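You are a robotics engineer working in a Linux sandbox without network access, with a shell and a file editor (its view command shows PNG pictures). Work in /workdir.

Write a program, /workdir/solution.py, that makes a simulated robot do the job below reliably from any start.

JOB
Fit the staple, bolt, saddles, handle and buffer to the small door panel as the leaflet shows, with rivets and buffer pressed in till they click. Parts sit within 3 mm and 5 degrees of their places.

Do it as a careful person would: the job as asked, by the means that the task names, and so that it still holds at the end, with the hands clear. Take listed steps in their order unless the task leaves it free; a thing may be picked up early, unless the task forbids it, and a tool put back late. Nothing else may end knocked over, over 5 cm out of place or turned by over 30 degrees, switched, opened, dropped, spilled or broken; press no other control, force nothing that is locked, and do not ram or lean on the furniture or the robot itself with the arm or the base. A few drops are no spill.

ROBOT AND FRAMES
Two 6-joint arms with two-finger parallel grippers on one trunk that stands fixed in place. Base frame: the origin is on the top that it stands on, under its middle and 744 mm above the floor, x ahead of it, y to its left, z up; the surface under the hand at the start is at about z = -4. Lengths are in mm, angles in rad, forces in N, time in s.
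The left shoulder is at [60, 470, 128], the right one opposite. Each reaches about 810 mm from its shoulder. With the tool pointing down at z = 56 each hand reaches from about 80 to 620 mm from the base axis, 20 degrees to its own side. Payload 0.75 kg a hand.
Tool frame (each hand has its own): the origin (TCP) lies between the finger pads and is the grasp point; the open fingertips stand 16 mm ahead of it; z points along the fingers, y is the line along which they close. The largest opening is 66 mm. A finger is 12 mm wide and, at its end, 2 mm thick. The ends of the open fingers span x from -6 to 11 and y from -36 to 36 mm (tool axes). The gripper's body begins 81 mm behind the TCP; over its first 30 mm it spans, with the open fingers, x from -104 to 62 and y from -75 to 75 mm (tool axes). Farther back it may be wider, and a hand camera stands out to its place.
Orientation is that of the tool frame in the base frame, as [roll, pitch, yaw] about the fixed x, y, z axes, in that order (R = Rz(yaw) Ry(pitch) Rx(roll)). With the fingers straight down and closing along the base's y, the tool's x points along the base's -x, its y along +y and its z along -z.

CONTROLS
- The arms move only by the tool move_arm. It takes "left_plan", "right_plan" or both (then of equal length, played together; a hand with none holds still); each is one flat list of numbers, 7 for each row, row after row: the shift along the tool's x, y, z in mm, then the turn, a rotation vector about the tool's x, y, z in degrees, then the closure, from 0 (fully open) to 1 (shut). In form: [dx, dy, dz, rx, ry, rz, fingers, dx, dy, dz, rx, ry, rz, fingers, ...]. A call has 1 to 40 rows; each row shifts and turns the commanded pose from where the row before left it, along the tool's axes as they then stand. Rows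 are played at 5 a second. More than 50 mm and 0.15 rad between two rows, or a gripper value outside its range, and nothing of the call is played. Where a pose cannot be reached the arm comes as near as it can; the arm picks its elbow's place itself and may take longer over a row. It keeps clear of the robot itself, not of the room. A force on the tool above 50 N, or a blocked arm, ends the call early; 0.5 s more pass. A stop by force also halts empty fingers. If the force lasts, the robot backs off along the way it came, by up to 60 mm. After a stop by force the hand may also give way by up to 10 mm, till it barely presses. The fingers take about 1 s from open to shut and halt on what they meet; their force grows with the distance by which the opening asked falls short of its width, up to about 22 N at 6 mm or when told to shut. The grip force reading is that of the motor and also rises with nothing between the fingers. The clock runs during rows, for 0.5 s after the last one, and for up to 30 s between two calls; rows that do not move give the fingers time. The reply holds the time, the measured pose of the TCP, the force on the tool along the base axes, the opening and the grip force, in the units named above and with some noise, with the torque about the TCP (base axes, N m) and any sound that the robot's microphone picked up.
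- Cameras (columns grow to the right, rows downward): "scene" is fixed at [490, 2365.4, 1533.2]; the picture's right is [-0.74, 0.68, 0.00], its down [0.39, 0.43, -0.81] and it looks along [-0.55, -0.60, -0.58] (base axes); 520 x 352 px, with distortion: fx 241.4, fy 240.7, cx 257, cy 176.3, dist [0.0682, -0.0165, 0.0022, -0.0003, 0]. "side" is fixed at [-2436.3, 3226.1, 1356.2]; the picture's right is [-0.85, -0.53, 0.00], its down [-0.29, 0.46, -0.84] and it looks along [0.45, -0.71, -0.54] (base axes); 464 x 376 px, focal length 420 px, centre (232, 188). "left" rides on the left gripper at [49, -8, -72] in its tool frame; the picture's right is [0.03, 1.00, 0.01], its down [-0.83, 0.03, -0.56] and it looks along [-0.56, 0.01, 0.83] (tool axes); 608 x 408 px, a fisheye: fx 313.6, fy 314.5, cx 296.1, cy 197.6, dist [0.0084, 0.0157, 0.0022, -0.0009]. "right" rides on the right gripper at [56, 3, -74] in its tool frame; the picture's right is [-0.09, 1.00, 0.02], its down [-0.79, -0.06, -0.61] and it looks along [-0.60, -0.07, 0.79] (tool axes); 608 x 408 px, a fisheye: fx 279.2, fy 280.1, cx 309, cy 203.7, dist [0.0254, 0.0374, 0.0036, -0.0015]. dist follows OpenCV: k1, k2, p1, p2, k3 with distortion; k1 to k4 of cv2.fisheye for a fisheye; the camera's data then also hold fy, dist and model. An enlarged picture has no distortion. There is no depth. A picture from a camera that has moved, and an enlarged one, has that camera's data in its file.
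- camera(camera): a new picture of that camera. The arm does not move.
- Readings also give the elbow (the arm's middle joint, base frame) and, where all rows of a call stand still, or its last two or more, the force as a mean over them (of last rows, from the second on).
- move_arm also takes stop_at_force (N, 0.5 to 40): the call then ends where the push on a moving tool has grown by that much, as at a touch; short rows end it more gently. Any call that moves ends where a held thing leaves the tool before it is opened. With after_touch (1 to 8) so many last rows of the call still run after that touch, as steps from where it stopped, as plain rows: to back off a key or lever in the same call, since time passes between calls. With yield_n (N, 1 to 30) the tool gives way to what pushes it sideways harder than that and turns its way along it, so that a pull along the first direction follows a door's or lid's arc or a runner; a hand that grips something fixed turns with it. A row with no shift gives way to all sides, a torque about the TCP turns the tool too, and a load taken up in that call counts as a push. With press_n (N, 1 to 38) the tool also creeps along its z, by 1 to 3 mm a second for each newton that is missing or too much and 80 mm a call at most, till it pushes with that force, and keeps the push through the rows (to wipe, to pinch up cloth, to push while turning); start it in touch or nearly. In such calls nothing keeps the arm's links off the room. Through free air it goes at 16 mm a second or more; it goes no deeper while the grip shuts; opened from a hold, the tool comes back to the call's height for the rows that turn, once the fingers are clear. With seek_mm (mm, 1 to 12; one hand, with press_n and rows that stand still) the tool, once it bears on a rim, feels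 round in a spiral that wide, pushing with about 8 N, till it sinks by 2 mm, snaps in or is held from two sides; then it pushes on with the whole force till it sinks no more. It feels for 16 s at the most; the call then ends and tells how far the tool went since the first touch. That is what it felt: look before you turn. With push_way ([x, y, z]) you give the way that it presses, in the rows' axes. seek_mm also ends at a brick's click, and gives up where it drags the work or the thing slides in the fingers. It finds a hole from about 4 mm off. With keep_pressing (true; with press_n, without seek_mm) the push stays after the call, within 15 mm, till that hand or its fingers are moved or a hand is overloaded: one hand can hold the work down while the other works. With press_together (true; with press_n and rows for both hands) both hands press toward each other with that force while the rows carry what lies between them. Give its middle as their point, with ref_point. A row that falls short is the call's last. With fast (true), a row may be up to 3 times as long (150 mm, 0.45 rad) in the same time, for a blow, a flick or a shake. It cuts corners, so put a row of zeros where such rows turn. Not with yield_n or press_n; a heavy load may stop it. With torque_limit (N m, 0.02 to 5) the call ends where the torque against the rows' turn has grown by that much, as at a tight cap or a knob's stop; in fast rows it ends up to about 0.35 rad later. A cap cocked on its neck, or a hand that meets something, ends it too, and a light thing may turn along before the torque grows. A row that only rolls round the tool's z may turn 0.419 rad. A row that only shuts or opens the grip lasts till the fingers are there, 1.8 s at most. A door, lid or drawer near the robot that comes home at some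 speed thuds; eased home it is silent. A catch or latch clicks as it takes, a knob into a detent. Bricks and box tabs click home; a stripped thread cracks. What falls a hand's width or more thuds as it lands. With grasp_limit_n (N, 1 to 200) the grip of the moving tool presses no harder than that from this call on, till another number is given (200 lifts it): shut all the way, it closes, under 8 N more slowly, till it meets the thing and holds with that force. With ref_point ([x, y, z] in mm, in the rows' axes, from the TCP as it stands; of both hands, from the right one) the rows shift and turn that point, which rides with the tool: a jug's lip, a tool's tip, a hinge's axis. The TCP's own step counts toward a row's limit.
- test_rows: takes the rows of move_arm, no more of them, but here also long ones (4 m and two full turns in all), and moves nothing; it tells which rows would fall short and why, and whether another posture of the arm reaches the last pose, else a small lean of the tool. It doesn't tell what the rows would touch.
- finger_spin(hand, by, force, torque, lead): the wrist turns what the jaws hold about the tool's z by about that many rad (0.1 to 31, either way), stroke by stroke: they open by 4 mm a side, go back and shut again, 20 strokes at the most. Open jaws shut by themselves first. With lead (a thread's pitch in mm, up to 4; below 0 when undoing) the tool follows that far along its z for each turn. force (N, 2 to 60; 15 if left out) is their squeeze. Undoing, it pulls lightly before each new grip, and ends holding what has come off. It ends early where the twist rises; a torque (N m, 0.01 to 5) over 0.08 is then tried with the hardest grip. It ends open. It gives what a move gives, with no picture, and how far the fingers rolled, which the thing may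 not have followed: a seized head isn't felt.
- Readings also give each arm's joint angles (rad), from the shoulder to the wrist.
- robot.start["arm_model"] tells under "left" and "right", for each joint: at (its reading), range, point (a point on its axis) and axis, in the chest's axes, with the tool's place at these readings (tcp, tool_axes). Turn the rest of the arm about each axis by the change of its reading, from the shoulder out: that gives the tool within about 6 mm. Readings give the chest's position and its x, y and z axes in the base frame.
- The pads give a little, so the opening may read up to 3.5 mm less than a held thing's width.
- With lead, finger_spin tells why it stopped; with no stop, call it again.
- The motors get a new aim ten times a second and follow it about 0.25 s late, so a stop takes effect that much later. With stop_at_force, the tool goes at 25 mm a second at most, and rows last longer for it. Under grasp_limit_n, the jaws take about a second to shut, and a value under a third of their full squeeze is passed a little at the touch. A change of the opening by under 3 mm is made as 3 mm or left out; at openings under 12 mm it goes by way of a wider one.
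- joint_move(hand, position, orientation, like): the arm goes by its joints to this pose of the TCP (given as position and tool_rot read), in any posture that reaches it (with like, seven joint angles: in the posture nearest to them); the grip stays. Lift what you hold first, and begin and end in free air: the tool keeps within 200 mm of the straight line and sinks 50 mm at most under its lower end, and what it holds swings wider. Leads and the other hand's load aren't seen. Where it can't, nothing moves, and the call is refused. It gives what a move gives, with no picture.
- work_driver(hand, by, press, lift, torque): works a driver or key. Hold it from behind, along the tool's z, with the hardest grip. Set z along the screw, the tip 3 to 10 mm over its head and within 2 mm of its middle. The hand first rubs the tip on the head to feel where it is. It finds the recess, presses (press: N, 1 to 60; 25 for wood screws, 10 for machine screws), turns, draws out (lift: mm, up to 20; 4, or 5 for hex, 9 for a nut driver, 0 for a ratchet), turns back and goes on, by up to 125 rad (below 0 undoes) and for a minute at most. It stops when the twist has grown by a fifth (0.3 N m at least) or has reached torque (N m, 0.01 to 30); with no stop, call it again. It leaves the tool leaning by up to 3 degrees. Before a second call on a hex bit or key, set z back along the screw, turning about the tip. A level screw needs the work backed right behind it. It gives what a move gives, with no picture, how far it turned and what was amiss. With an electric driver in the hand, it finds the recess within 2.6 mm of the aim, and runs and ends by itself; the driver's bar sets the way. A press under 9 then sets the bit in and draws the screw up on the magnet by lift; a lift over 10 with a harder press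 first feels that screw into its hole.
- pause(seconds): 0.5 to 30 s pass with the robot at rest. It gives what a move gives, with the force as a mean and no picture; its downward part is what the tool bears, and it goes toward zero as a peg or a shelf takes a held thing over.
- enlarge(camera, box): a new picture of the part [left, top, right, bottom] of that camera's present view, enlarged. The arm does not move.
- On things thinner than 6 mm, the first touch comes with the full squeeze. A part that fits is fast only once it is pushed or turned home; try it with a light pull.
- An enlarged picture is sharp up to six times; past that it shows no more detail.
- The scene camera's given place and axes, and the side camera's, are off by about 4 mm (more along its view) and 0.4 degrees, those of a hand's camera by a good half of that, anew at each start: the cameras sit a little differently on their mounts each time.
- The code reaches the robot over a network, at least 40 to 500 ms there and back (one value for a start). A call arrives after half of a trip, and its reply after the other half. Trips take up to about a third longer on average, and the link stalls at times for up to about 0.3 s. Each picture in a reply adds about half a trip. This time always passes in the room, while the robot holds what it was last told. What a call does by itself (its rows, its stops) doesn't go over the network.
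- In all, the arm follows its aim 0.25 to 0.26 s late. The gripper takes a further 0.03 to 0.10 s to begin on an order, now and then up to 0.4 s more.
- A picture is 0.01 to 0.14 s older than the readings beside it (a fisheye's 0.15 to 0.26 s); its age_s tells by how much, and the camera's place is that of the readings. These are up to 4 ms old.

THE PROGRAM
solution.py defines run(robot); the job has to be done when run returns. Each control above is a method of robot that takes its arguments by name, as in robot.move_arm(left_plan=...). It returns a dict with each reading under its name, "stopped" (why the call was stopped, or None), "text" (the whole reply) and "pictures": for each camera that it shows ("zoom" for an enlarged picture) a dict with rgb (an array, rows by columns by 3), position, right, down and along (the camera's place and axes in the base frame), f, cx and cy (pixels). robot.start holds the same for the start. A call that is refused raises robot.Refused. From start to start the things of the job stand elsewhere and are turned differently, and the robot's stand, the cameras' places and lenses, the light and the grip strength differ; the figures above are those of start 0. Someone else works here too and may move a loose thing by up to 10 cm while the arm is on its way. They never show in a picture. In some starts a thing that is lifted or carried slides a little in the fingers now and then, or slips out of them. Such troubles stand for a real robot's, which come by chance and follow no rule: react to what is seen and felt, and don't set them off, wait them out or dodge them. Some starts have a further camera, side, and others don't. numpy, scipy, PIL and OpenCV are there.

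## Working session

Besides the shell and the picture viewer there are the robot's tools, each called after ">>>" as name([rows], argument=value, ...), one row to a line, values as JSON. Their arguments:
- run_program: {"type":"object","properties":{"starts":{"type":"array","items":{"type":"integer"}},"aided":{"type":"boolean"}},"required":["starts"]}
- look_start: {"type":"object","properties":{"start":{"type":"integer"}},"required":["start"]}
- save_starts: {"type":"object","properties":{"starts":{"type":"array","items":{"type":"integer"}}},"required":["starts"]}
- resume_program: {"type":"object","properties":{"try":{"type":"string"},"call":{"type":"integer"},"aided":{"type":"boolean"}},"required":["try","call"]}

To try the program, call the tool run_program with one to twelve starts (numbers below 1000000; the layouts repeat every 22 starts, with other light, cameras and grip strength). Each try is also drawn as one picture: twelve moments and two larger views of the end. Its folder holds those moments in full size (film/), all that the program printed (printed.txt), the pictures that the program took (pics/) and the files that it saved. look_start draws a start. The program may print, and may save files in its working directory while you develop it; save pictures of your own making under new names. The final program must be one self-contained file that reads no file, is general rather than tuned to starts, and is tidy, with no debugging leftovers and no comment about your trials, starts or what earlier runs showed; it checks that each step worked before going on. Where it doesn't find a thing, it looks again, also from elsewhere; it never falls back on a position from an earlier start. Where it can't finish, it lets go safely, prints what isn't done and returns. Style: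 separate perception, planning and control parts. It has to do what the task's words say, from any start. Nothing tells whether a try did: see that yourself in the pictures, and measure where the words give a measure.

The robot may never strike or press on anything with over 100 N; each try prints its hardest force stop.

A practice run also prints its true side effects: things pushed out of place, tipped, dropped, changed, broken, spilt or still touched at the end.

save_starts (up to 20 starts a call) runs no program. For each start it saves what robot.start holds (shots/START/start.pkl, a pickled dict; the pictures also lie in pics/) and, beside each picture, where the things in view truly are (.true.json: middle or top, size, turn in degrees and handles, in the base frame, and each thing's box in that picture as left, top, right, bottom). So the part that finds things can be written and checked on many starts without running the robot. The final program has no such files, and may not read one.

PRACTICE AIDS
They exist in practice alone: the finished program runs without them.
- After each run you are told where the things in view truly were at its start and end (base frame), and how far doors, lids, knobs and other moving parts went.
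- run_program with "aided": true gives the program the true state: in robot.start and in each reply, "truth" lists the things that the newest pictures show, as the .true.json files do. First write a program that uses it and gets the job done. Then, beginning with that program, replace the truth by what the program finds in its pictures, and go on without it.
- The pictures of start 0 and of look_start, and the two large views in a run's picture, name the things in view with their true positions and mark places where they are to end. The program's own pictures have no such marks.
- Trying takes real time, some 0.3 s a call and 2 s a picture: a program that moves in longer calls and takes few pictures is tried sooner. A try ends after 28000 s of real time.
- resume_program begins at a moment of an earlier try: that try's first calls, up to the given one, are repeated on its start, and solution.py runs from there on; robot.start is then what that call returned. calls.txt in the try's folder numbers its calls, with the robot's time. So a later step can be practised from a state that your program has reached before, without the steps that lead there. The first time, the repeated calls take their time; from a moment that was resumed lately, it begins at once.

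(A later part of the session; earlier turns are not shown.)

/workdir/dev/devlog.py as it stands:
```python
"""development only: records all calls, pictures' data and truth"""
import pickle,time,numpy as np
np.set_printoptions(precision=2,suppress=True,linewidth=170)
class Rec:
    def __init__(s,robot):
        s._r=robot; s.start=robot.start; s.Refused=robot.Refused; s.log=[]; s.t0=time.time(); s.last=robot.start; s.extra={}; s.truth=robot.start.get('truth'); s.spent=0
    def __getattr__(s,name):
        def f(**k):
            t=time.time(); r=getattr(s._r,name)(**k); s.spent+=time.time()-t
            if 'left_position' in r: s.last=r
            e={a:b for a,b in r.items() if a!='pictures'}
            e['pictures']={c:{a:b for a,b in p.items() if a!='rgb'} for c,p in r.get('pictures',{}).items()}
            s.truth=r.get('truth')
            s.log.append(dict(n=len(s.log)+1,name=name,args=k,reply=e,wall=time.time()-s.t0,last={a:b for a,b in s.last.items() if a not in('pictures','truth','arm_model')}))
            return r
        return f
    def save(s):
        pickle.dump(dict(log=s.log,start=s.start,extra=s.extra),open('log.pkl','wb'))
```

```bash
cd /workdir && ls && ls -d */ | head -50 && wc -l src/*.py && cat tools/build.py && cat tools/n.sh
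```

```text
dev
pics
runs
shots
solution.py
src
start0
tools
dev/
pics/
runs/
shots/
src/
start0/
tools/
   178 src/00_head.py
   305 src/10_shapes.py
   290 src/20_camera.py
   242 src/30_recognition.py
   299 src/40_bench.py
   304 src/50_planning.py
   152 src/60_control.py
   501 src/70_job.py
  2271 total
#!/usr/bin/env python3
"""build.py [extra.py…|lib]: joins src/*.py into dev/lib.py and solution.py. Lines that end in #DEV are kept only with extras."""
import glob,sys,re
full='\n\n'.join(open(f).read().strip('\n')+'\n' for f in sorted(glob.glob('/workdir/src/*.py')))
code=re.sub(r'.*#DEV\n','',full)
open('/workdir/dev/lib.py','w').write(full+'\nMARKS=[]\nsay=shot=lambda *a:None\n')
if len(sys.argv)>1 and sys.argv[1]=='lib': sys.exit()
open('/workdir/solution.py','w').write((full if sys.argv[1:] else code)+''.join('\n\n'+open(f).read() for f in sys.argv[1:]))
#!/bin/bash
# n.sh run start from to [pattern to drop]
awk -F'[][]' -v a=$3 -v b=$4 '$2+0>=a && $2+0<=b' /workdir/runs/$1_start$2/notes.txt | grep -vE "${5:-settle|checkpoint|drift}" | sed 's/  */ /g; s/\[ /[/g; s/ \]/]/g' | cut -c1-150
```

```bash
cd /workdir && cat src/70_job.py
```

```text
# ======================================================================================
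# The job
# ======================================================================================

@dataclass
class Load:
    """The part in the working hand: the carry that it was taken for, and its pose in the tool's frame."""
    move: Move
    held: np.ndarray
    setbacks: int = 0


class Job:
    """Looks, plans and acts seat by seat, and takes stock after every setback. One arm works at a time."""
    PATIENCE = 20   # tries for one seat
    # Distance, yaw, pitch and roll of the right hand's calibration views; the left hand's are mirrored.
    CALIBRATION_VIEWS = ((260, -40, -5, -15), (230, 10, 20, 15), (300, 50, 35, 0), (200, 100, 40, 0),
                         (220, 90, -15, 0), (260, 130, 10, -25), (240, 175, -10, 10))
    # Whether detours are allowed, the leeway on clearances (mm), a cost that is good enough and one that is bearable.
    PLANNING_PASSES = ((False, 0, 4, 11), (True, 0, 14, np.inf), (True, 1.5, 14, np.inf), (True, 3, 14, np.inf))

    def __init__(self, robot):
        self.robot, self.calibration = robot, Calibration(robot.start)
        self.arms = {side: Arm(robot, side, self.calibration) for side in SIDES}
        self.bench, self.surveyed = None, False
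        self.busy = None        # the side that is not parked
        self.load = None
        self.hint = None        # where a missing part was last
        self.failed = []        # pairs of side and grip that led to a setback
        self.clicked = set()    # seats whose pins were heard to click
        self.troubles = (Setback, robot.Refused, ValueError, cv2.error)   # the last two: a fit that breaks down

    # ---- Getting about ----

    def planner(self, without=None):
        """A planner for the bench as it is now, apart from one thing that is to be touched."""
        return Planner(self.calibration, self.bench, without)

    def travel(self, side, q, load=None, opening=None):
        """Takes one arm to a posture, after parking the other."""
        if self.busy not in (None, side):
            self.park()
        arm, self.busy = self.arms[side], side
        if not arm.command_known:
            with contextlib.suppress(self.robot.Refused):
                arm.reset(arm.q)
        path = self.planner().route(side, arm.q, q, max(arm.width, opening or 0), load)
        if opening is not None:
            arm.closure = round(1 - opening / arm.SPAN, 3)
        arm.follow(path, rest=4)
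        return arm

    def park(self):
        if self.busy:
            self.travel(self.busy, self.planner().parked(self.busy), opening=Arm.SPAN)
            self.busy = None

    # ---- Finding things ----

    def calibrate(self):
        """Shows the panel to both hands from many sides."""
        for side, arm in self.arms.items():
            arm.reset(self.planner().parked(side))
        for side in SIDES[::-1]:
            self.find_panel(side)
            sign = self.arms[side].kinematics.sign
            for distance, yaw, pitch, roll in self.CALIBRATION_VIEWS:
                middle = apply(self.calibration.panel, PANEL_MIDDLE)
                q = self.planner().viewpoint(side, middle, distance, sign * yaw, pitch, sign * roll)
                if q is not None:
                    self.calibration.learn(self.travel(side, q).photo(middle, 150))
        self.bench = Bench(self.calibration)

    def find_panel(self, side):
        """Looks from one place after another till a hand's camera shows the panel's holes."""
        for yaw, y in itertools.product((0, 60, -60), (0, -110, 110)):
            known = self.calibration.placing is not None
            target = apply(self.calibration.panel, PANEL_MIDDLE) + [0, y / 3, 0] if known else np.array([290, y, 25])
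            q = self.planner().viewpoint(side, target, 330, yaw, -10, 0)
            if q is not None and self.calibration.learn(self.travel(side, q).photo()):
                return
        raise Setback("the panel was not found")

    def study(self, arm, photo, lookout, thorough):
        """Enlarges whatever in an overview may be a missing part. Gives those that remain in doubt."""
        bench, doubtful = self.bench, []
        for suspect in bench.suspects(photo, thorough):
            if not self.candidates(suspect):
                continue
            if suspect.shown < 0.75:
                lookout.attend(suspect.middle, 25, 10 * suspect.support)
                continue
            close = arm.photo(suspect.middle, suspect.kind.radius + 20)
            seen = bench.identify(close, self.candidates(suspect), bench.ground(suspect.middle), 0.05, thorough)
            say(' suspect', suspect.kind.name, suspect.middle, round(suspect.support, 2), seen and (seen.kind.name, round(seen.support, 2), round(seen.shown, 2), bench.lies_plainly(seen)))  #DEV
            shot(close, [seen], 'study')  #DEV
            if seen and seen.shown > 0.7 and bench.lies_plainly(seen):
                bench.add(seen, close.eye)
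            elif seen or (thorough and suspect.kind.colour != "brass"):
                doubtful.append(seen or suspect)
        return doubtful

    def candidates(self, suspect):
        """The missing kinds that a suspect may be; none if it is known already."""
        return [] if self.bench.knows(suspect) else list(filter(suspect.kind.resembles, self.bench.missing()))

    def examine(self, suspect):
        """Looks at a suspect closely from two sides and notes the part, if it is one."""
        bench, kinds, radius = self.bench, self.candidates(suspect), suspect.kind.radius
        side, views = self.planner().two_views(suspect.middle, 165 + radius) if kinds else (None, [])
        photos = [self.travel(side, q, opening=Arm.SPAN).photo(suspect.middle, radius + 30) for q in views]
        sightings = [find_anyhow(photos, kind, suspect.middle) for kind in kinds if photos]
        seen = max(filter(None, sightings), key=lambda seen: seen.support, default=None)
        if seen: say(' examined', seen.kind.name, seen.middle, 'tilt', round(angle_between(seen.pose[:3, 2], UP) / DEG), 'gap', round(apply(seen.pose, seen.kind.points)[:, 2].min() - bench.ground(seen.middle)[2], 1), round(seen.support, 2), round(certainty(photos[0], seen, bench.wood[side]), 2))  #DEV
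        for k, photo in enumerate(photos): shot(photo, [seen], 'exam%d' % k)  #DEV
        if seen and bench.is_real(seen, photos[0]):
            bench.add(seen, photos[0].eye)

    def search(self, thorough, hint=None):
        """Takes overviews, first round a hint, till all parts are known."""
        bench, lookout, doubtful, examined = self.bench, Lookout(self.planner()), [], []
        if hint is None:
            lookout.interest[bench.on_panel(lookout.cells)] *= 0.1
        else:
            lookout.attend(hint, 45, 5000)
            lookout.attend(hint, 130, 5000)
        for count in range(24):
            side = self.busy or SIDES[0]
            arm = self.travel(*lookout.next_view(side, self.arms[side].q), opening=Arm.SPAN)
            photo = arm.photo()
            say('overview', count, arm.side, [kind.name for kind in bench.missing()])  #DEV
            lookout.note(photo)
            if not thorough:
                bench.overviews.append(photo)
                bench.find_leaflet()
                bench.find_furniture(photo)
            doubtful += self.study(arm, photo, lookout, thorough)
            photo.edge_maps.clear()
            if thorough or all(bench.furniture.values()) or count > 10:
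                for suspect in sorted(doubtful, key=lambda suspect: -suspect.support):
                    if sum(norm(suspect.middle - point) < 15 for point in examined) < 1 + count // 12:
                        examined.append(suspect.middle)
                        self.examine(suspect)
            if not bench.missing() and (thorough or all(bench.furniture.values())):
                return

    # ---- Taking parts up ----

    def choose(self, seat):
        """The next carry for a seat: of what lies in its way, else of the part that is easiest to bring there.

        Its cost is infinite if no part can be gripped.
        """
        parts = self.bench.in_the_way(seat)[:1] or [part for part in self.bench.loose if part.kind.name == seat.name]
        if not parts:
            raise Setback(f"no {seat.name} is in sight")
        moves = []
        for detour, leeway, enough, bearable in self.PLANNING_PASSES:
            for part in parts:
                if part.kind.name == seat.name:
                    moves.append(self.planner(part).next_move(part, seat, self.failed, detour, leeway))
                else:
                    moves.append(self.planner(part).clearing(part, self.failed, leeway))
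                if moves[-1].cost < enough:
                    break
            best = min(moves, key=lambda move: move.cost)
            if best.cost < bearable:
                break
        say('move', seat.name, SEATS.index(seat), best.side, best.final, round(best.cost, 1), best.part.middle, 'grip', best.part.kind.grips.index(best.grip), 'to', best.target[:3, 3], 'leeway', leeway)  #DEV
        return best

    def lose(self, part):
        """Forgets where a loose part lies, so that it is looked for again."""
        if part in self.bench.loose:
            self.bench.loose.remove(part)
        self.hint = part.middle

    def hover(self, side, tool, opening, part):
        """Brings the hand over a part and looks at it again. Gives how far it lies from where it seemed to."""
        kind, over = part.kind, self.calibration.joints(side, shifted(tool, HOVER * UP))
        photo = self.travel(side, over, opening=opening).photo(part.middle, kind.radius + 20)
        seen = self.bench.find_again(photo, part)
        shot(photo, [seen], 'pick')  #DEV
        if not seen:
            self.lose(part)
            raise Setback(f"the {kind.name} is no longer where it was")
        say(' pick moved', seen.middle - part.middle, round(kind.distance(seen.pose, part.pose), 1), round(seen.support, 2), round(seen.shown, 2), round(part.support, 2))  #DEV
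        before, part.pose = part.pose, kind.rolled_level(kind.aligned(seen.pose, part.pose))
        return kind.distance(part.pose, before)

    def approach(self, move):
        """Brings the hand over a part. Tells whether the planned grip still suits it."""
        part, grip = move.part, move.grip
        off = self.hover(move.side, part.pose @ grip.tool, grip.opening, part)
        cost = self.planner(part).costs(move.side, (part.pose @ grip.tool)[None], grip.fingers, move.leeway + 1.5)[0]
        return off < (8 if np.isfinite(cost) else 1)

    def rake(self, part):
        """Drags a part that cannot be gripped into the open, and looks for it there."""
        self.lose(part)
        side, tool, stroke = self.planner().raking(part)
        before = part.pose
        if self.hover(side, tool, 0, part) < 6:
            arm, tool = self.arms[side], part.pose @ invert(before) @ tool
            arm.glide(shifted(tool, 18 * UP))
            arm.settle(shifted(tool, 8 * UP))
            arm.glide(shifted(tool, -0.5 * UP), 2.0, free=False)
            say(' rake from', apply(arm.tool, FINGERTIP) - apply(tool, FINGERTIP), stroke, arm.force)  #DEV
            arm.glide(shifted(tool, stroke - UP), 2.5, free=False)
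            say(' rake to', apply(arm.tool, FINGERTIP) - apply(tool, FINGERTIP), arm.force)  #DEV
            arm.rise(HOVER)
        self.search(True, self.hint)

    def pick(self, move):
        """Takes up the part that the hand is over."""
        arm, part, grip, kind = self.arms[move.side], move.part, move.grip, move.part.kind
        tool = part.pose @ grip.tool
        self.lose(part)
        arm.glide(shifted(tool, 26 * UP))
        arm.settle(shifted(tool, 15 * UP), tolerance=0.9)
        arm.glide(shifted(tool, -2 * UP * kind.is_pin), 3.0, free=False)
        say(' at grip', apply(arm.tool, FINGERTIP) - apply(tool, FINGERTIP), arm.reply.get(arm.side + '_mean force'))  #DEV
        arm.ease(13)
        self.load = Load(move, invert(arm.tool) @ part.pose)
        self.load.held[1, 3] -= apply(self.load.held @ grip.tool, FINGERTIP)[1]
        arm.spread(0)
        say(' shut', arm.width, round(grip.width, 1), apply(arm.tool, FINGERTIP) - apply(tool, FINGERTIP), round(arm.force))  #DEV
        if not grip.fits(arm.width):
            self.load = None
            arm.spread(grip.opening)
            raise Setback(f"the grip on the {kind.name} failed")
        arm.rise(HOVER)

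    # ---- Setting parts down ----

    def watch(self, arm, point, kind, frame):
        """Photos by both hands of a part near a point of the panel, each set right by the landmarks there."""
        middle = (point + frame[:3, 3]) / 2
        radius, (fingers, body) = max(kind.radius + 15, 55), hand_pieces(arm.width)
        photos = [arm.photo(middle, radius),
                  self.arms[other(arm.side)].photo(middle, radius).without(fingers + body, arm.tool, 1.5)]
        for photo in photos:
            drift = self.bench.drift(photo.without(kind.pieces, frame, 2.5), point)
            say('  drift', photo.side, drift, round(MARKS[-1].support, 2), round(MARKS[-1].shown, 2))  #DEV
            photo.correct(-drift)
        return photos

    def gauge(self, arm, move):
        """Measures the part in the hand. Gives the tool pose that puts it on its target."""
        kind, load = move.part.kind, self.load
        if move.final and not move.grip.fits(arm.width):
            raise Setback(f"the {kind.name} has slipped in the hand")
        if move.final:
            photos = self.watch(arm, move.target[:3, 3], kind, arm.tool @ load.held)
        else:
            photos = [arm.photo(apply(arm.tool @ load.held, kind.middle), kind.radius + 20)]
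        seen = find_held(photos, kind, load.held)
        say(' held', tw(invert(photos[0].tool @ load.held) @ seen.pose), round(seen.support, 2), arm.width)  #DEV
        for k, photo in enumerate(photos): shot(photo, [seen] + MARKS[-1:] * int(move.final), 'held%d' % k)  #DEV
        if seen.support > 0.25:
            load.held = invert(photos[0].tool) @ seen.pose
        drift = arm.tool[:3, 3] - photos[0].tool[:3, 3]
        tool = kind.aligned(move.target, seen.pose) @ invert(load.held)
        if not move.final:
            tool = shifted(tool, max(self.bench.level - apply(tool, move.grip.fingers)[:, 2].min(), 0) * UP)
        if not np.isfinite(self.planner().costs(arm.side, tool[None], move.grip.fingers, 3)[0]):
            raise Setback(f"the {kind.name} cannot be set down as it sits in the hand")
        return shifted(tool, drift)

    def lower(self, arm, kind, tool, lenient):
        """Lowers a part into its seat; tells whether it went in."""
        entry, nose = kind.entry - kind.proud, apply(self.load.held, -kind.entry * kind.is_pin * UP)
        arm.glide(shifted(tool, (entry + 9) * UP))
        arm.settle(shifted(tool, (entry + 3.5) * UP), nose)
        stages = (((entry - 7, entry - 3.5), (-1, entry - 3.5)) if kind.is_pin
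                  else ((4, np.clip(entry - 1, 6.5, 10)), (-2, 1.4 + lenient)))
        for height, at_most in stages:
            arm.glide(shifted(tool, height * UP), 2.0, free=False)
            say(' down', apply(arm.tool, nose) - apply(tool, nose), round(height, 1), round(entry, 1), arm.reply.get(arm.side + '_mean force'))  #DEV
            if (apply(arm.tool, nose) - apply(tool, nose))[2] > at_most:
                shot(arm.photo(apply(arm.tool, nose), 40), [], 'stuck0'); shot(self.arms[other(arm.side)].photo(apply(arm.tool, nose), 40), [], 'stuck1')  #DEV
                return False
            if height > 0 and not kind.is_pin:
                arm.settle(shifted(tool, height * UP), nose, 0.8)
        return True

    def place(self, move):
        """Carries the load to its target and lets go once it has gone all the way down."""
        kind, held = move.part.kind, self.load.held
        planned = move.target @ (move.grip.tool if move is self.load.move else invert(held))
        over = self.calibration.joints(move.side, shifted(planned, HOVER * UP))
        arm = self.travel(move.side, over, apply(held, kind.probes))
        for attempt in range(6):
            tool = self.gauge(arm, move)
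            if not move.final:
                arm.glide(shifted(tool, 8 * UP))
                arm.glide(shifted(tool, -1.5 * UP), 2.0, free=False)
                break
            if norm(to_twist(invert(arm.tool) @ tool)[3:]) > 7 * DEG:
                arm.glide(shifted(tool, HOVER * UP), rest=4)
            elif self.lower(arm, kind, tool, attempt >= 2):
                break
            else:
                arm.glide(shifted(tool, (kind.entry + 16) * UP), rest=4, free=False)
        else:
            raise Setback(f"the {kind.name} does not go into its seat")
        arm.ease(13)
        self.load, self.hint = None, move.target[:3, 3]
        arm.spread(move.grip.width + 6 if kind.is_pin and move.final else move.grip.opening)
        arm.glide(shifted(tool, HOVER * UP), rest=4, free=False)

    # ---- Fitting and checking ----

    def review(self, seat, arm=None):
        """Checks that a part is in its seat: from where a hand is and then, if need be, from above and aside."""
        bench, kind, frame = self.bench, self.bench.kinds[seat.name], self.bench.seat_pose(seat)
        bench.fitted.setdefault(seat, Sighting(kind, frame, 0, 0))
        self.hint, best = frame[:3, 3], None
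        side, views = self.planner().two_views(apply(frame, kind.seated.middle), 200)
        for arm in itertools.chain([arm] if arm else [], (self.travel(side, q, opening=Arm.SPAN) for q in views)):
            seen = bench.find_seated(self.watch(arm, frame[:3, 3], kind.seated, frame), seat)
            best = max(filter(None, (best, seen)), key=lambda seen: seen.support, default=None)
            if best and bench.sits_well(best, seat):
                bench.fitted[seat] = best
                return
        bench.vacate(seat, best)

    def check_seats(self, seats):
        """Looks again at those of the parts that nothing holds in their seats yet, the topmost first."""
        fitted = self.bench.fitted
        for seat in reversed(seats):
            fast = any(later in self.clicked or not fitted[later].kind.is_pin for later in self.bench.upon(seat))
            if seat in fitted and seat not in self.clicked and not fast:
                self.review(seat)

    def carry(self, seat):
        """Brings a part to its seat, or one stage nearer to it."""
        for _ in range(4):
            move = self.choose(seat)
            if not np.isfinite(move.cost):
                return self.rake(move.part)
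            self.failed.append((move.side, move.grip))
            if self.approach(move):
                break
            self.failed.pop()
        else:
            raise Setback(f"the {seat.name} does not lie as it seemed to")
        arm, kind = self.arms[move.side], move.part.kind
        self.pick(move)
        clicks = arm.clicks
        self.place(move)
        if move.final:
            self.confirm(seat, arm, kind.is_pin and arm.clicks > clicks)
        elif self.bench.lies_plainly(Sighting(kind, move.target, 1, 1)):
            move.part.pose = kind.rolled_level(move.target)
            self.bench.loose.append(move.part)
        else:
            return self.search(True, self.hint)
        self.failed.pop()

    def confirm(self, seat, arm, clicked):
        """Checks that a part that was just let go is in its seat, and that it has dislodged none before it."""
        bench, kind = self.bench, self.bench.kinds[seat.name]
        if clicked:
            bench.fitted[seat] = Sighting(kind, bench.seat_pose(seat), 1, 1)
            self.clicked.add(seat)
        else:
            self.review(seat, arm)
        plates = [done for done in SEATS[:SEATS.index(seat)] if not bench.kinds[done.name].is_pin]
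        self.check_seats(plates)
        for needed in plates + [seat]:
            if needed not in bench.fitted:
                self.hint = bench.seat_pose(needed)[:3, 3]
                raise Setback(f"the {needed.name} is not in its seat")

    def press(self, seat):
        """Presses a pin till it clicks."""
        part = self.bench.fitted[seat]
        top = apply(self.bench.seat_pose(seat), part.kind.points[:, 2].max() * UP)
        side, tool = self.planner(part).pressing(top, self.busy)
        arm = self.travel(side, self.calibration.joints(side, shifted(tool, HOVER * UP)), opening=0)
        clicks, self.hint = arm.clicks, top
        tool = shifted(tool, self.bench.drift(arm.photo(top, 60), top))
        arm.glide(shifted(tool, 14 * UP))
        arm.settle(shifted(tool, 7 * UP), tolerance=1.0)
        try:
            arm.press(tool)
        finally:
            if arm.clicks > clicks:
                self.clicked.add(seat)
        arm.rise(HOVER)
        if seat not in self.clicked:
            raise Setback(f"the {seat.name} did not click")
        if not any(seat in self.bench.fitted for seat in self.open_seats()):
            self.check_seats(SEATS)

    # ---- Setbacks and the order of work ----

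    def unload(self):
        """Lifts the working hand clear and lays down what it still holds, on a free spot if it can."""
        arm, load, relief = self.arms[self.busy or SIDES[0]], self.load, self.planner().relief
        if load:
            self.hint = apply(arm.tool, FINGERTIP)
            load.setbacks += 1
            if load.setbacks > 2:
                self.load = None
                with contextlib.suppress(Setback):
                    arm.rise(min(-relief.clearance(apply(arm.tool @ load.held, load.move.part.kind.probes), 1), 0))
                arm.spread(load.move.grip.opening)
            else:
                arm.spread(0)
                self.load = load if arm.width > 1 else None
        height = relief.clearance(apply(arm.tool, FINGERTIP[None]), 10)
        if height < HOVER - 10:
            arm.rise(HOVER - max(height, 0))
        if self.load:
            move = self.planner().laying(load.move.part, load.move.side, load.move.grip, load.held)
            if not np.isfinite(move.cost):
                raise Setback(f"there is no room to lay the {move.part.kind.name} down")
            self.place(move)

    def recover(self):
        """Takes stock after a setback: checks the parts that are not fast yet and looks for the missing ones."""
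        self.unload()
        bench, hint, seat = self.bench, self.hint, self.open_seats()[0]
        if hint is not None and bench.on_panel(hint, -40):
            if seat not in bench.fitted and bench.kinds[seat.name] in bench.missing():
                self.review(seat)
            self.check_seats(SEATS)
        if bench.missing():
            self.search(True, hint)

    def open_seats(self):
        """The seats that still need work, in order. The pins of a step are all set before they are pressed."""
        fitted = self.bench.fitted if self.bench else {}
        return [seat for step in STEPS for seat in sorted(step, key=lambda seat: seat in fitted)
                if seat not in fitted or (fitted[seat].kind.is_pin and seat not in self.clicked)]

    def advance(self, seat):
        """Does the next thing that a seat needs."""
        if not self.bench:
            self.calibrate()
        elif not self.surveyed:
            self.bench.find_leaflet()
            self.search(False)
            if self.bench.missing():
                self.search(True)
            self.surveyed = True
        elif seat in self.bench.fitted:
            self.press(seat)
        else:
            self.carry(seat)

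    def note(self, setback):
        """Reports a setback. A call that was cut short leaves the commands of both arms unknown."""
        print(f"Setback: {setback}")
        for arm in self.arms.values():
            arm.command_known = False

    def assemble(self):
        """Works till no seat is open or one has used up its tries."""
        tries, upset = dict.fromkeys(SEATS, 0), False
        while self.open_seats() and max(tries.values()) < self.PATIENCE:
            tries[self.open_seats()[0]] += 1
            try:
                if upset and self.surveyed:
                    self.recover()
                    checkpoint(self, 'recovered')  #DEV
                upset = False
                self.advance(self.open_seats()[0])
                checkpoint(self)  #DEV
            except self.troubles as setback:
                self.note(setback)
                say('SETBACK', setback); checkpoint(self, 'upset'); watchdog()  #DEV
                upset = True

    def withdraw(self):
        """Lays down what is held and takes the hands away."""
        for _ in range(3):
            try:
                if self.bench:
                    self.unload()
                return self.park()
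            except self.troubles as setback:
                self.note(setback)

    def report(self):
        for seat in self.open_seats():
            state = "has not clicked" if self.bench and seat in self.bench.fitted else "is not fitted"
            print(f"Not done: part {SEATS.index(seat) + 1} of {len(SEATS)}, a {seat.name}, {state}.")
        if not self.open_seats():
            print("All parts are fitted, and the rivets and the buffer have clicked.")


def run(robot):
    job = Job(robot)
    try:
        job.assemble()
    finally:
        job.withdraw()
        job.report()
```

```bash
cd /workdir && for s in 18 42 43; do echo == $s; grep -n -B14 -A6 SETBACK runs/033_start$s/notes.txt | grep -vE "settle|checkpoint" | sed 's/  */ /g; s/\[ /[/g; s/ \]/]/g' | cut -c1-170; done
```

```text
== 18
87-[154] seated rivet [0.09 0.54 1.5 0.38 0.34 -0.03] 1.66 0.6 0.85
88-[158] drift left [-0.28 -0.29 0.23] 0.8 0.62
89-[158] drift right [-0.61 0.18 -0.94] 0.55 0.89
90-[158] seated staple [-0.32 0.38 0.15 0.21 0.19 -0.03] 0.59 0.72 0.97
93-[168] !! snap None
94-[168] press 5 10.2 [0.19 0.48 0.12] 1
97-[180] !! snap None
98-[180] press 5 6.1 [0.06 -0.05 -0.09] 1
100-[182] move bolt 3 left False 5.6 [530.82 321.18 3.72] grip 8 to [159.36 -34.42 3.69] leeway 0
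101:[185] SETBACK the bolt is no longer where it was
103-[188] overview 0 left ['bolt']
104-[189] suspect bolt [614.65 337.66 5.01] 0.78 ('bolt', (0.79), (1.0), True_)
106-[189] move bolt 3 left False 6.3 [614.82 337.47 4.31] grip 26 to [159.46 55.2 3.69] leeway 0
107-[191] pick moved [0.47 0.02 0.1] 1.1 0.84 0.84 0.79
--
284-[471] down [-0.66 -0.21 2.29] 4 2.3 [1.87, -3.01, -0.68]
286-[473] down [0.2 0.38 -0.09] -2 2.3 [0.39, -0.36, 5.4]
287-[477] drift left [-0.03 0.36 0.41] 0.76 0.79
288-[477] drift right [-0.47 -0.38 -0.99] 0.55 1.0
289-[477] seated handle [-0.18 0.3 0.14 0.09 0.02 -0.16] 0.54 0.76 1.01
291-[477] move rivet 11 right False 12.2 [513.41 -44.99 1.49] grip 38 to [140. 153.71 2.75] leeway 0
292-[480] pick moved [0.7 -0.83 0.29] 1.1 0.81 1.0 0.79
294-[483] at grip [-0.63 -0.26 0.63] [-3.47, -3.31, 4.33]
295-[484] shut 9.9 11.6 [-0.03 -0.11 0.94] 5
296-[487] held [4.44 0.14 -6.55 0.11 -31.98 0.06] 0.73 9.9
297:[487] SETBACK the rivet cannot be set down as it sits in the hand
299-[492] held [0.05 -0.01 0.01 -0.02 -0.46 -0.02] 0.73 9.9
300-[498] overview 0 right ['rivet']
301-[499] suspect rivet [457.37 -334.76 8.47] 0.57 ('rivet', (0.74), (1.0), True_)
303-[499] move rivet 11 right True 7.0 [457.62 -326.46 1.48] grip 3 to [388.02 47.35 36.03] leeway 0
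== 42
284-[514] down [-0.7 0.63 0.31] -1 11.0 [-2.16, 2.06, 2.16]
285-[518] drift left [-0.92 -1.1 -0.43] 0.47 0.92
286-[518] drift right [-0.21 -0.8 -1.28] 0.56 1.0
287-[518] seated rivet [0. -0.36 1.5 -0.25 -0.08 0.06] 1.57 0.68 0.93
288-[521] drift left [-0.99 -1.19 -0.02] 0.76 0.79
289-[521] drift right [-0.38 -0.83 -1.42] 0.55 1.0
290-[521] seated handle [0.28 -0.03 0.15 0.06 -0.04 -0.41] 0.62 0.78 1.03
292-[521] move rivet 12 right False 8.3 [421.01 -34.13 -2.18] grip 36 to [438.51 -374.45 -1.03] leeway 0
293-[524] pick moved [0.03 0.15 0.15] 0.3 0.83 1.0 0.72
295-[529] at grip [0.93 0.47 0.07] [-1.01, -0.59, 4.86]
296-[530] shut 9.2 10.6 [3.57 -2.68 0.15] 5
297-[533] held [4.38 0.09 -6.45 -1.47 -43.38 -0.37] 0.56 9.2
298:[533] SETBACK the rivet cannot be set down as it sits in the hand
300-[537] held [0.23 0.09 0.97 0.07 -1.99 0.01] 0.6 9.2
301-[543] overview 0 right ['rivet']
302-[544] suspect rivet [517.32 -97.61 4.25] 0.62 None
303-[545] suspect rivet [385.34 -159.27 -2.19] 0.57 ('rivet', (0.75), (1.0), True_)
== 43
119-[229] down [0.4 -0.68 0.41] -2 8.4 [0.25, 0.74, 0.52]
120-[233] drift right [0.75 1. -0.16] 0.58 0.53
121-[233] drift left [1.01 0.21 -1.35] 0.44 0.93
122-[233] seated saddle [1.04 2.21 1.19 1.96 -0.13 0.06] 2.96 0.48 0.67
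123-[236] drift right [0.65 1.12 0.07] 0.65 0.59
124-[236] drift left [1. 0.12 -1.33] 0.46 0.97
125-[236] seated saddle [1.05 2.31 1.45 3.25 0.02 -0.05] 3.32 0.52 0.73
126-[239] drift right [0.61 1.4 -0.66] 0.61 0.73
127-[239] drift left [1.03 0.22 -1.33] 0.46 0.97
128-[239] seated saddle [1.13 2.31 1.54 3.88 0.07 -0.02] 3.48 0.5 0.75
129-[242] drift right [0.87 1.23 0.43] 0.62 0.99
130-[242] drift left [1.34 0.54 -0.6] 0.54 0.93
131-[242] seated bolt [0.67 0.31 0.71 0.01 -0.21 0.06] 1.38 0.54 0.7
132:[242] SETBACK the saddle is not in its seat
134-[246] drift right [0.72 1.22 0.5] 0.63 0.99
135-[246] drift left [1.31 0.71 -0.54] 0.54 0.93
136-[246] seated bolt [0.67 0.3 0.64 0.02 0.27 0.13] 1.31 0.55 0.77
138-[246] move saddle 4 left True 2.4 [353.99 14.9 31.35] grip 8 to [353.05 12.94 22.64] leeway 0
```

```bash
cd /workdir && python3 tools/build.py && grep -nE "say\(|shot\(|#DEV|checkpoint|watchdog|MARKS|open\(|truth" solution.py; awk 'length>120' solution.py | wc -l; wc -l solution.py; python3 -c "import ast;ast.parse(open('solution.py').read())"; python3 -m pyflakes solution.py 2>&1 | head; sed -n 1,180p solution.py
```

```text
225:PANEL_MARKS = ([ring(3.2) + [140, y, 0] for y in (-120, -45, 50)]
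1180:        rims = PANEL_MARKS + [ring(3.8 if hole == 8 else 2.8) + PANEL_HOLES[hole] for hole in range(9)
0
2259 solution.py
python3.13: No module named pyflakes
"""Fits the staple, bolt, saddles, handle, rivets and buffer to the small door panel.

Both arms are first calibrated against the panel's holes. Then the bench is surveyed and the parts
are fitted in the leaflet's order; each one is measured in the hand before it is set down and is
looked at again afterwards, and each rivet and the buffer is pressed till its click is heard.

The sections: geometry, the things' shapes, perception (Photo, Calibration, Bench), planning
(Planner, Lookout), control (Arm) and the sequence that ties them together (Job).
Lengths are in mm, angles in rad, forces in N; poses are 4 x 4 matrices.
"""
import contextlib
import copy
import itertools
from dataclasses import dataclass
from functools import cached_property

import cv2
import numpy as np
from scipy import ndimage
from scipy.optimize import least_squares
from scipy.spatial import ConvexHull
from scipy.spatial.transform import Rotation

SIDES = ("right", "left")
DEG = np.pi / 180
UP = np.array([0.0, 0.0, 1.0])


class Setback(Exception):
    """A step did not work out; it may be tried again after a new look."""


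# ======================================================================================
# Geometry
# ======================================================================================

def turn(axis, angle):
    """Rotation(s) about the x, y or z axis (0, 1, 2)."""
    angle = np.asarray(angle, float)
    i, j = (axis + 1) % 3, (axis + 2) % 3
    out = np.zeros(angle.shape + (3, 3))
    out[..., axis, axis] = 1
    out[..., i, i] = out[..., j, j] = np.cos(angle)
    out[..., j, i] = np.sin(angle)
    out[..., i, j] = -np.sin(angle)
    return out


def pose(rotation=None, position=(0, 0, 0)):
    """Pose(s) from rotation(s) and position(s)."""
    rotation = np.eye(3) if rotation is None else rotation
    position = np.asarray(position, float)
    out = np.zeros(np.broadcast_shapes(rotation.shape[:-2], position.shape[:-1]) + (4, 4))
    out[..., :3, :3], out[..., :3, 3], out[..., 3, 3] = rotation, position, 1
    return out


def invert(frame):
    back = np.swapaxes(frame[..., :3, :3], -1, -2)
    return pose(back, -(back @ frame[..., :3, 3:])[..., 0])


def apply(frame, points):
    """Points (one, or rows of them) moved by one pose or by a stack of poses."""
    points = np.asarray(points, float)
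    if points.ndim == 1:
        return frame[..., :3, :3] @ points + frame[..., :3, 3]
    return points @ np.swapaxes(frame[..., :3, :3], -1, -2) + frame[..., None, :3, 3]


def shifted(frame, offset):
    return pose(frame[..., :3, :3], frame[..., :3, 3] + offset)


def from_twist(twist):
    """Pose from a shift and a rotation vector."""
    return pose(Rotation.from_rotvec(twist[3:]).as_matrix(), twist[:3])


def to_twist(frame):
    """Shift and rotation vector of a pose."""
    return np.concatenate([frame[..., :3, 3], Rotation.from_matrix(frame[..., :3, :3]).as_rotvec()], -1)


def nudged(frame, twist, pivot):
    """The pose after a shift and a turn about a pivot, both given in the outer frame."""
    return shifted(from_twist(twist) @ shifted(frame, -pivot), pivot)


def norm(vectors):
    return np.linalg.norm(vectors, axis=-1)


def unit(vectors):
    vectors = np.asarray(vectors, float)
    return vectors / np.maximum(norm(vectors), 1e-9)[..., None]


def angle_between(a, b):
    return np.arccos(np.clip((unit(a) * unit(b)).sum(-1), -1, 1))


def swing(a, b):
    """Rotation vector of the shortest turn that takes direction a to direction b."""
    return unit(np.cross(a, b)) * angle_between(a, b)


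def grid(*axes):
    """All combinations of the given values, one array for each."""
    return [values.ravel() for values in np.meshgrid(*axes, indexing="ij")]


class Kinematics:
    """One six-joint arm with a spherical wrist, elbow up and wrist bent forward."""

    def __init__(self, start, side):
        model = start["arm_model"][side]
        points = np.array(model["point"])
        upper = points[3] - points[1]
        self.sign = np.sign(model["axis"][0][2])
        self.shoulder = points[1] + np.round(start["chest position"])
        self.upper, self.fore = norm(upper), norm(points[5] - points[3])
        self.hand = norm(model["tcp"] - points[5])
        ahead = turn(2, self.sign * model["at"][0])[:, 0]
        self.crank = np.arctan2(upper @ ahead, upper[2]) - model["at"][1]
        limits = np.delete(model["range"], 2, axis=0)
        self.low = np.maximum(limits[:, 0] + 0.08, [-9, -9, self.crank + 0.3, -2.3, 0.3, -9])
        self.high = np.minimum(limits[:, 1] - 0.08, [9, 9, 2.85, 2.3, 2.05, 9])

    def frames(self, q):
        """Elbow, wrist, the six joint axes and the tool's pose."""
        q = np.moveaxis(np.asarray(q, float), -1, 0)
        waist = turn(2, self.sign * q[0])
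        fore = waist @ turn(1, q[1] + q[2])
        rolled = fore @ turn(2, self.sign * q[3])
        tool = rolled @ turn(1, q[4]) @ turn(2, self.sign * q[5])
        elbow = self.shoulder + self.upper * (waist @ turn(1, q[1] + self.crank))[..., 2]
        wrist = elbow + self.fore * fore[..., 2]
        axes = np.stack([self.sign * waist[..., 2], waist[..., 1], waist[..., 1],
                         self.sign * fore[..., 2], rolled[..., 1], self.sign * tool[..., 2]], -2)
        return elbow, wrist, axes, pose(tool, wrist + self.hand * tool[..., 2])

    def forward(self, q):
        """Tool pose(s) for joint angles."""
        return self.frames(q)[3]

    def inverse(self, tool):
        """Joint angles for tool poses; a pose out of reach gives a stretched arm."""
        x, y, z = np.moveaxis(tool[..., :3, 3] - self.hand * tool[..., :3, 2] - self.shoulder, -1, 0)
        cosine = (x * x + y * y + z * z - self.upper ** 2 - self.fore ** 2) / (2 * self.upper * self.fore)
        bend, heading = np.arccos(np.clip(cosine, -1, 1)), np.arctan2(y, x)
        lean = (np.arctan2(np.hypot(x, y), z)
                - np.arctan2(self.fore * np.sin(bend), self.upper + self.fore * np.cos(bend)))
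        m = np.swapaxes(turn(2, heading) @ turn(1, lean + bend), -1, -2) @ tool[..., :3, :3]
        return np.stack([self.sign * heading, lean - self.crank, bend + self.crank,
                         self.sign * np.arctan2(m[..., 1, 2], m[..., 0, 2]),
                         np.arccos(np.clip(m[..., 2, 2], -1, 1)),
                         self.sign * np.arctan2(m[..., 2, 1], -m[..., 2, 0])], -1)

    def slack(self, q):
        """Distance to the nearest joint limit or singular posture; below 0 when beyond it."""
        return np.minimum(q - self.low, self.high - q).min(-1)

    def jacobian(self, q, point):
        """Shift of a point on the tool and turn of the tool, for each joint."""
        elbow, wrist, axes, _ = self.frames(q)
        origins = np.array([self.shoulder, self.shoulder, elbow, wrist, wrist, wrist])
        return np.hstack([np.cross(axes, point - origins), axes]).T

    def gravity(self, q):
        """Torque of the arm's own weight on each joint, in N m."""
        elbow, wrist, _, tool = self.frames(q)
        links = ((2, 7.7, self.shoulder + 0.65 * (elbow - self.shoulder)),
                 (3, 12.5, (elbow + wrist) / 2), (6, 9.5, wrist + 120 * tool[:3, 2]))
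        torque = np.zeros(6)
        for joints, weight, centre in links:
            torque[:joints] -= weight * self.jacobian(q, centre)[2, :joints] / 1000
        return torque
```

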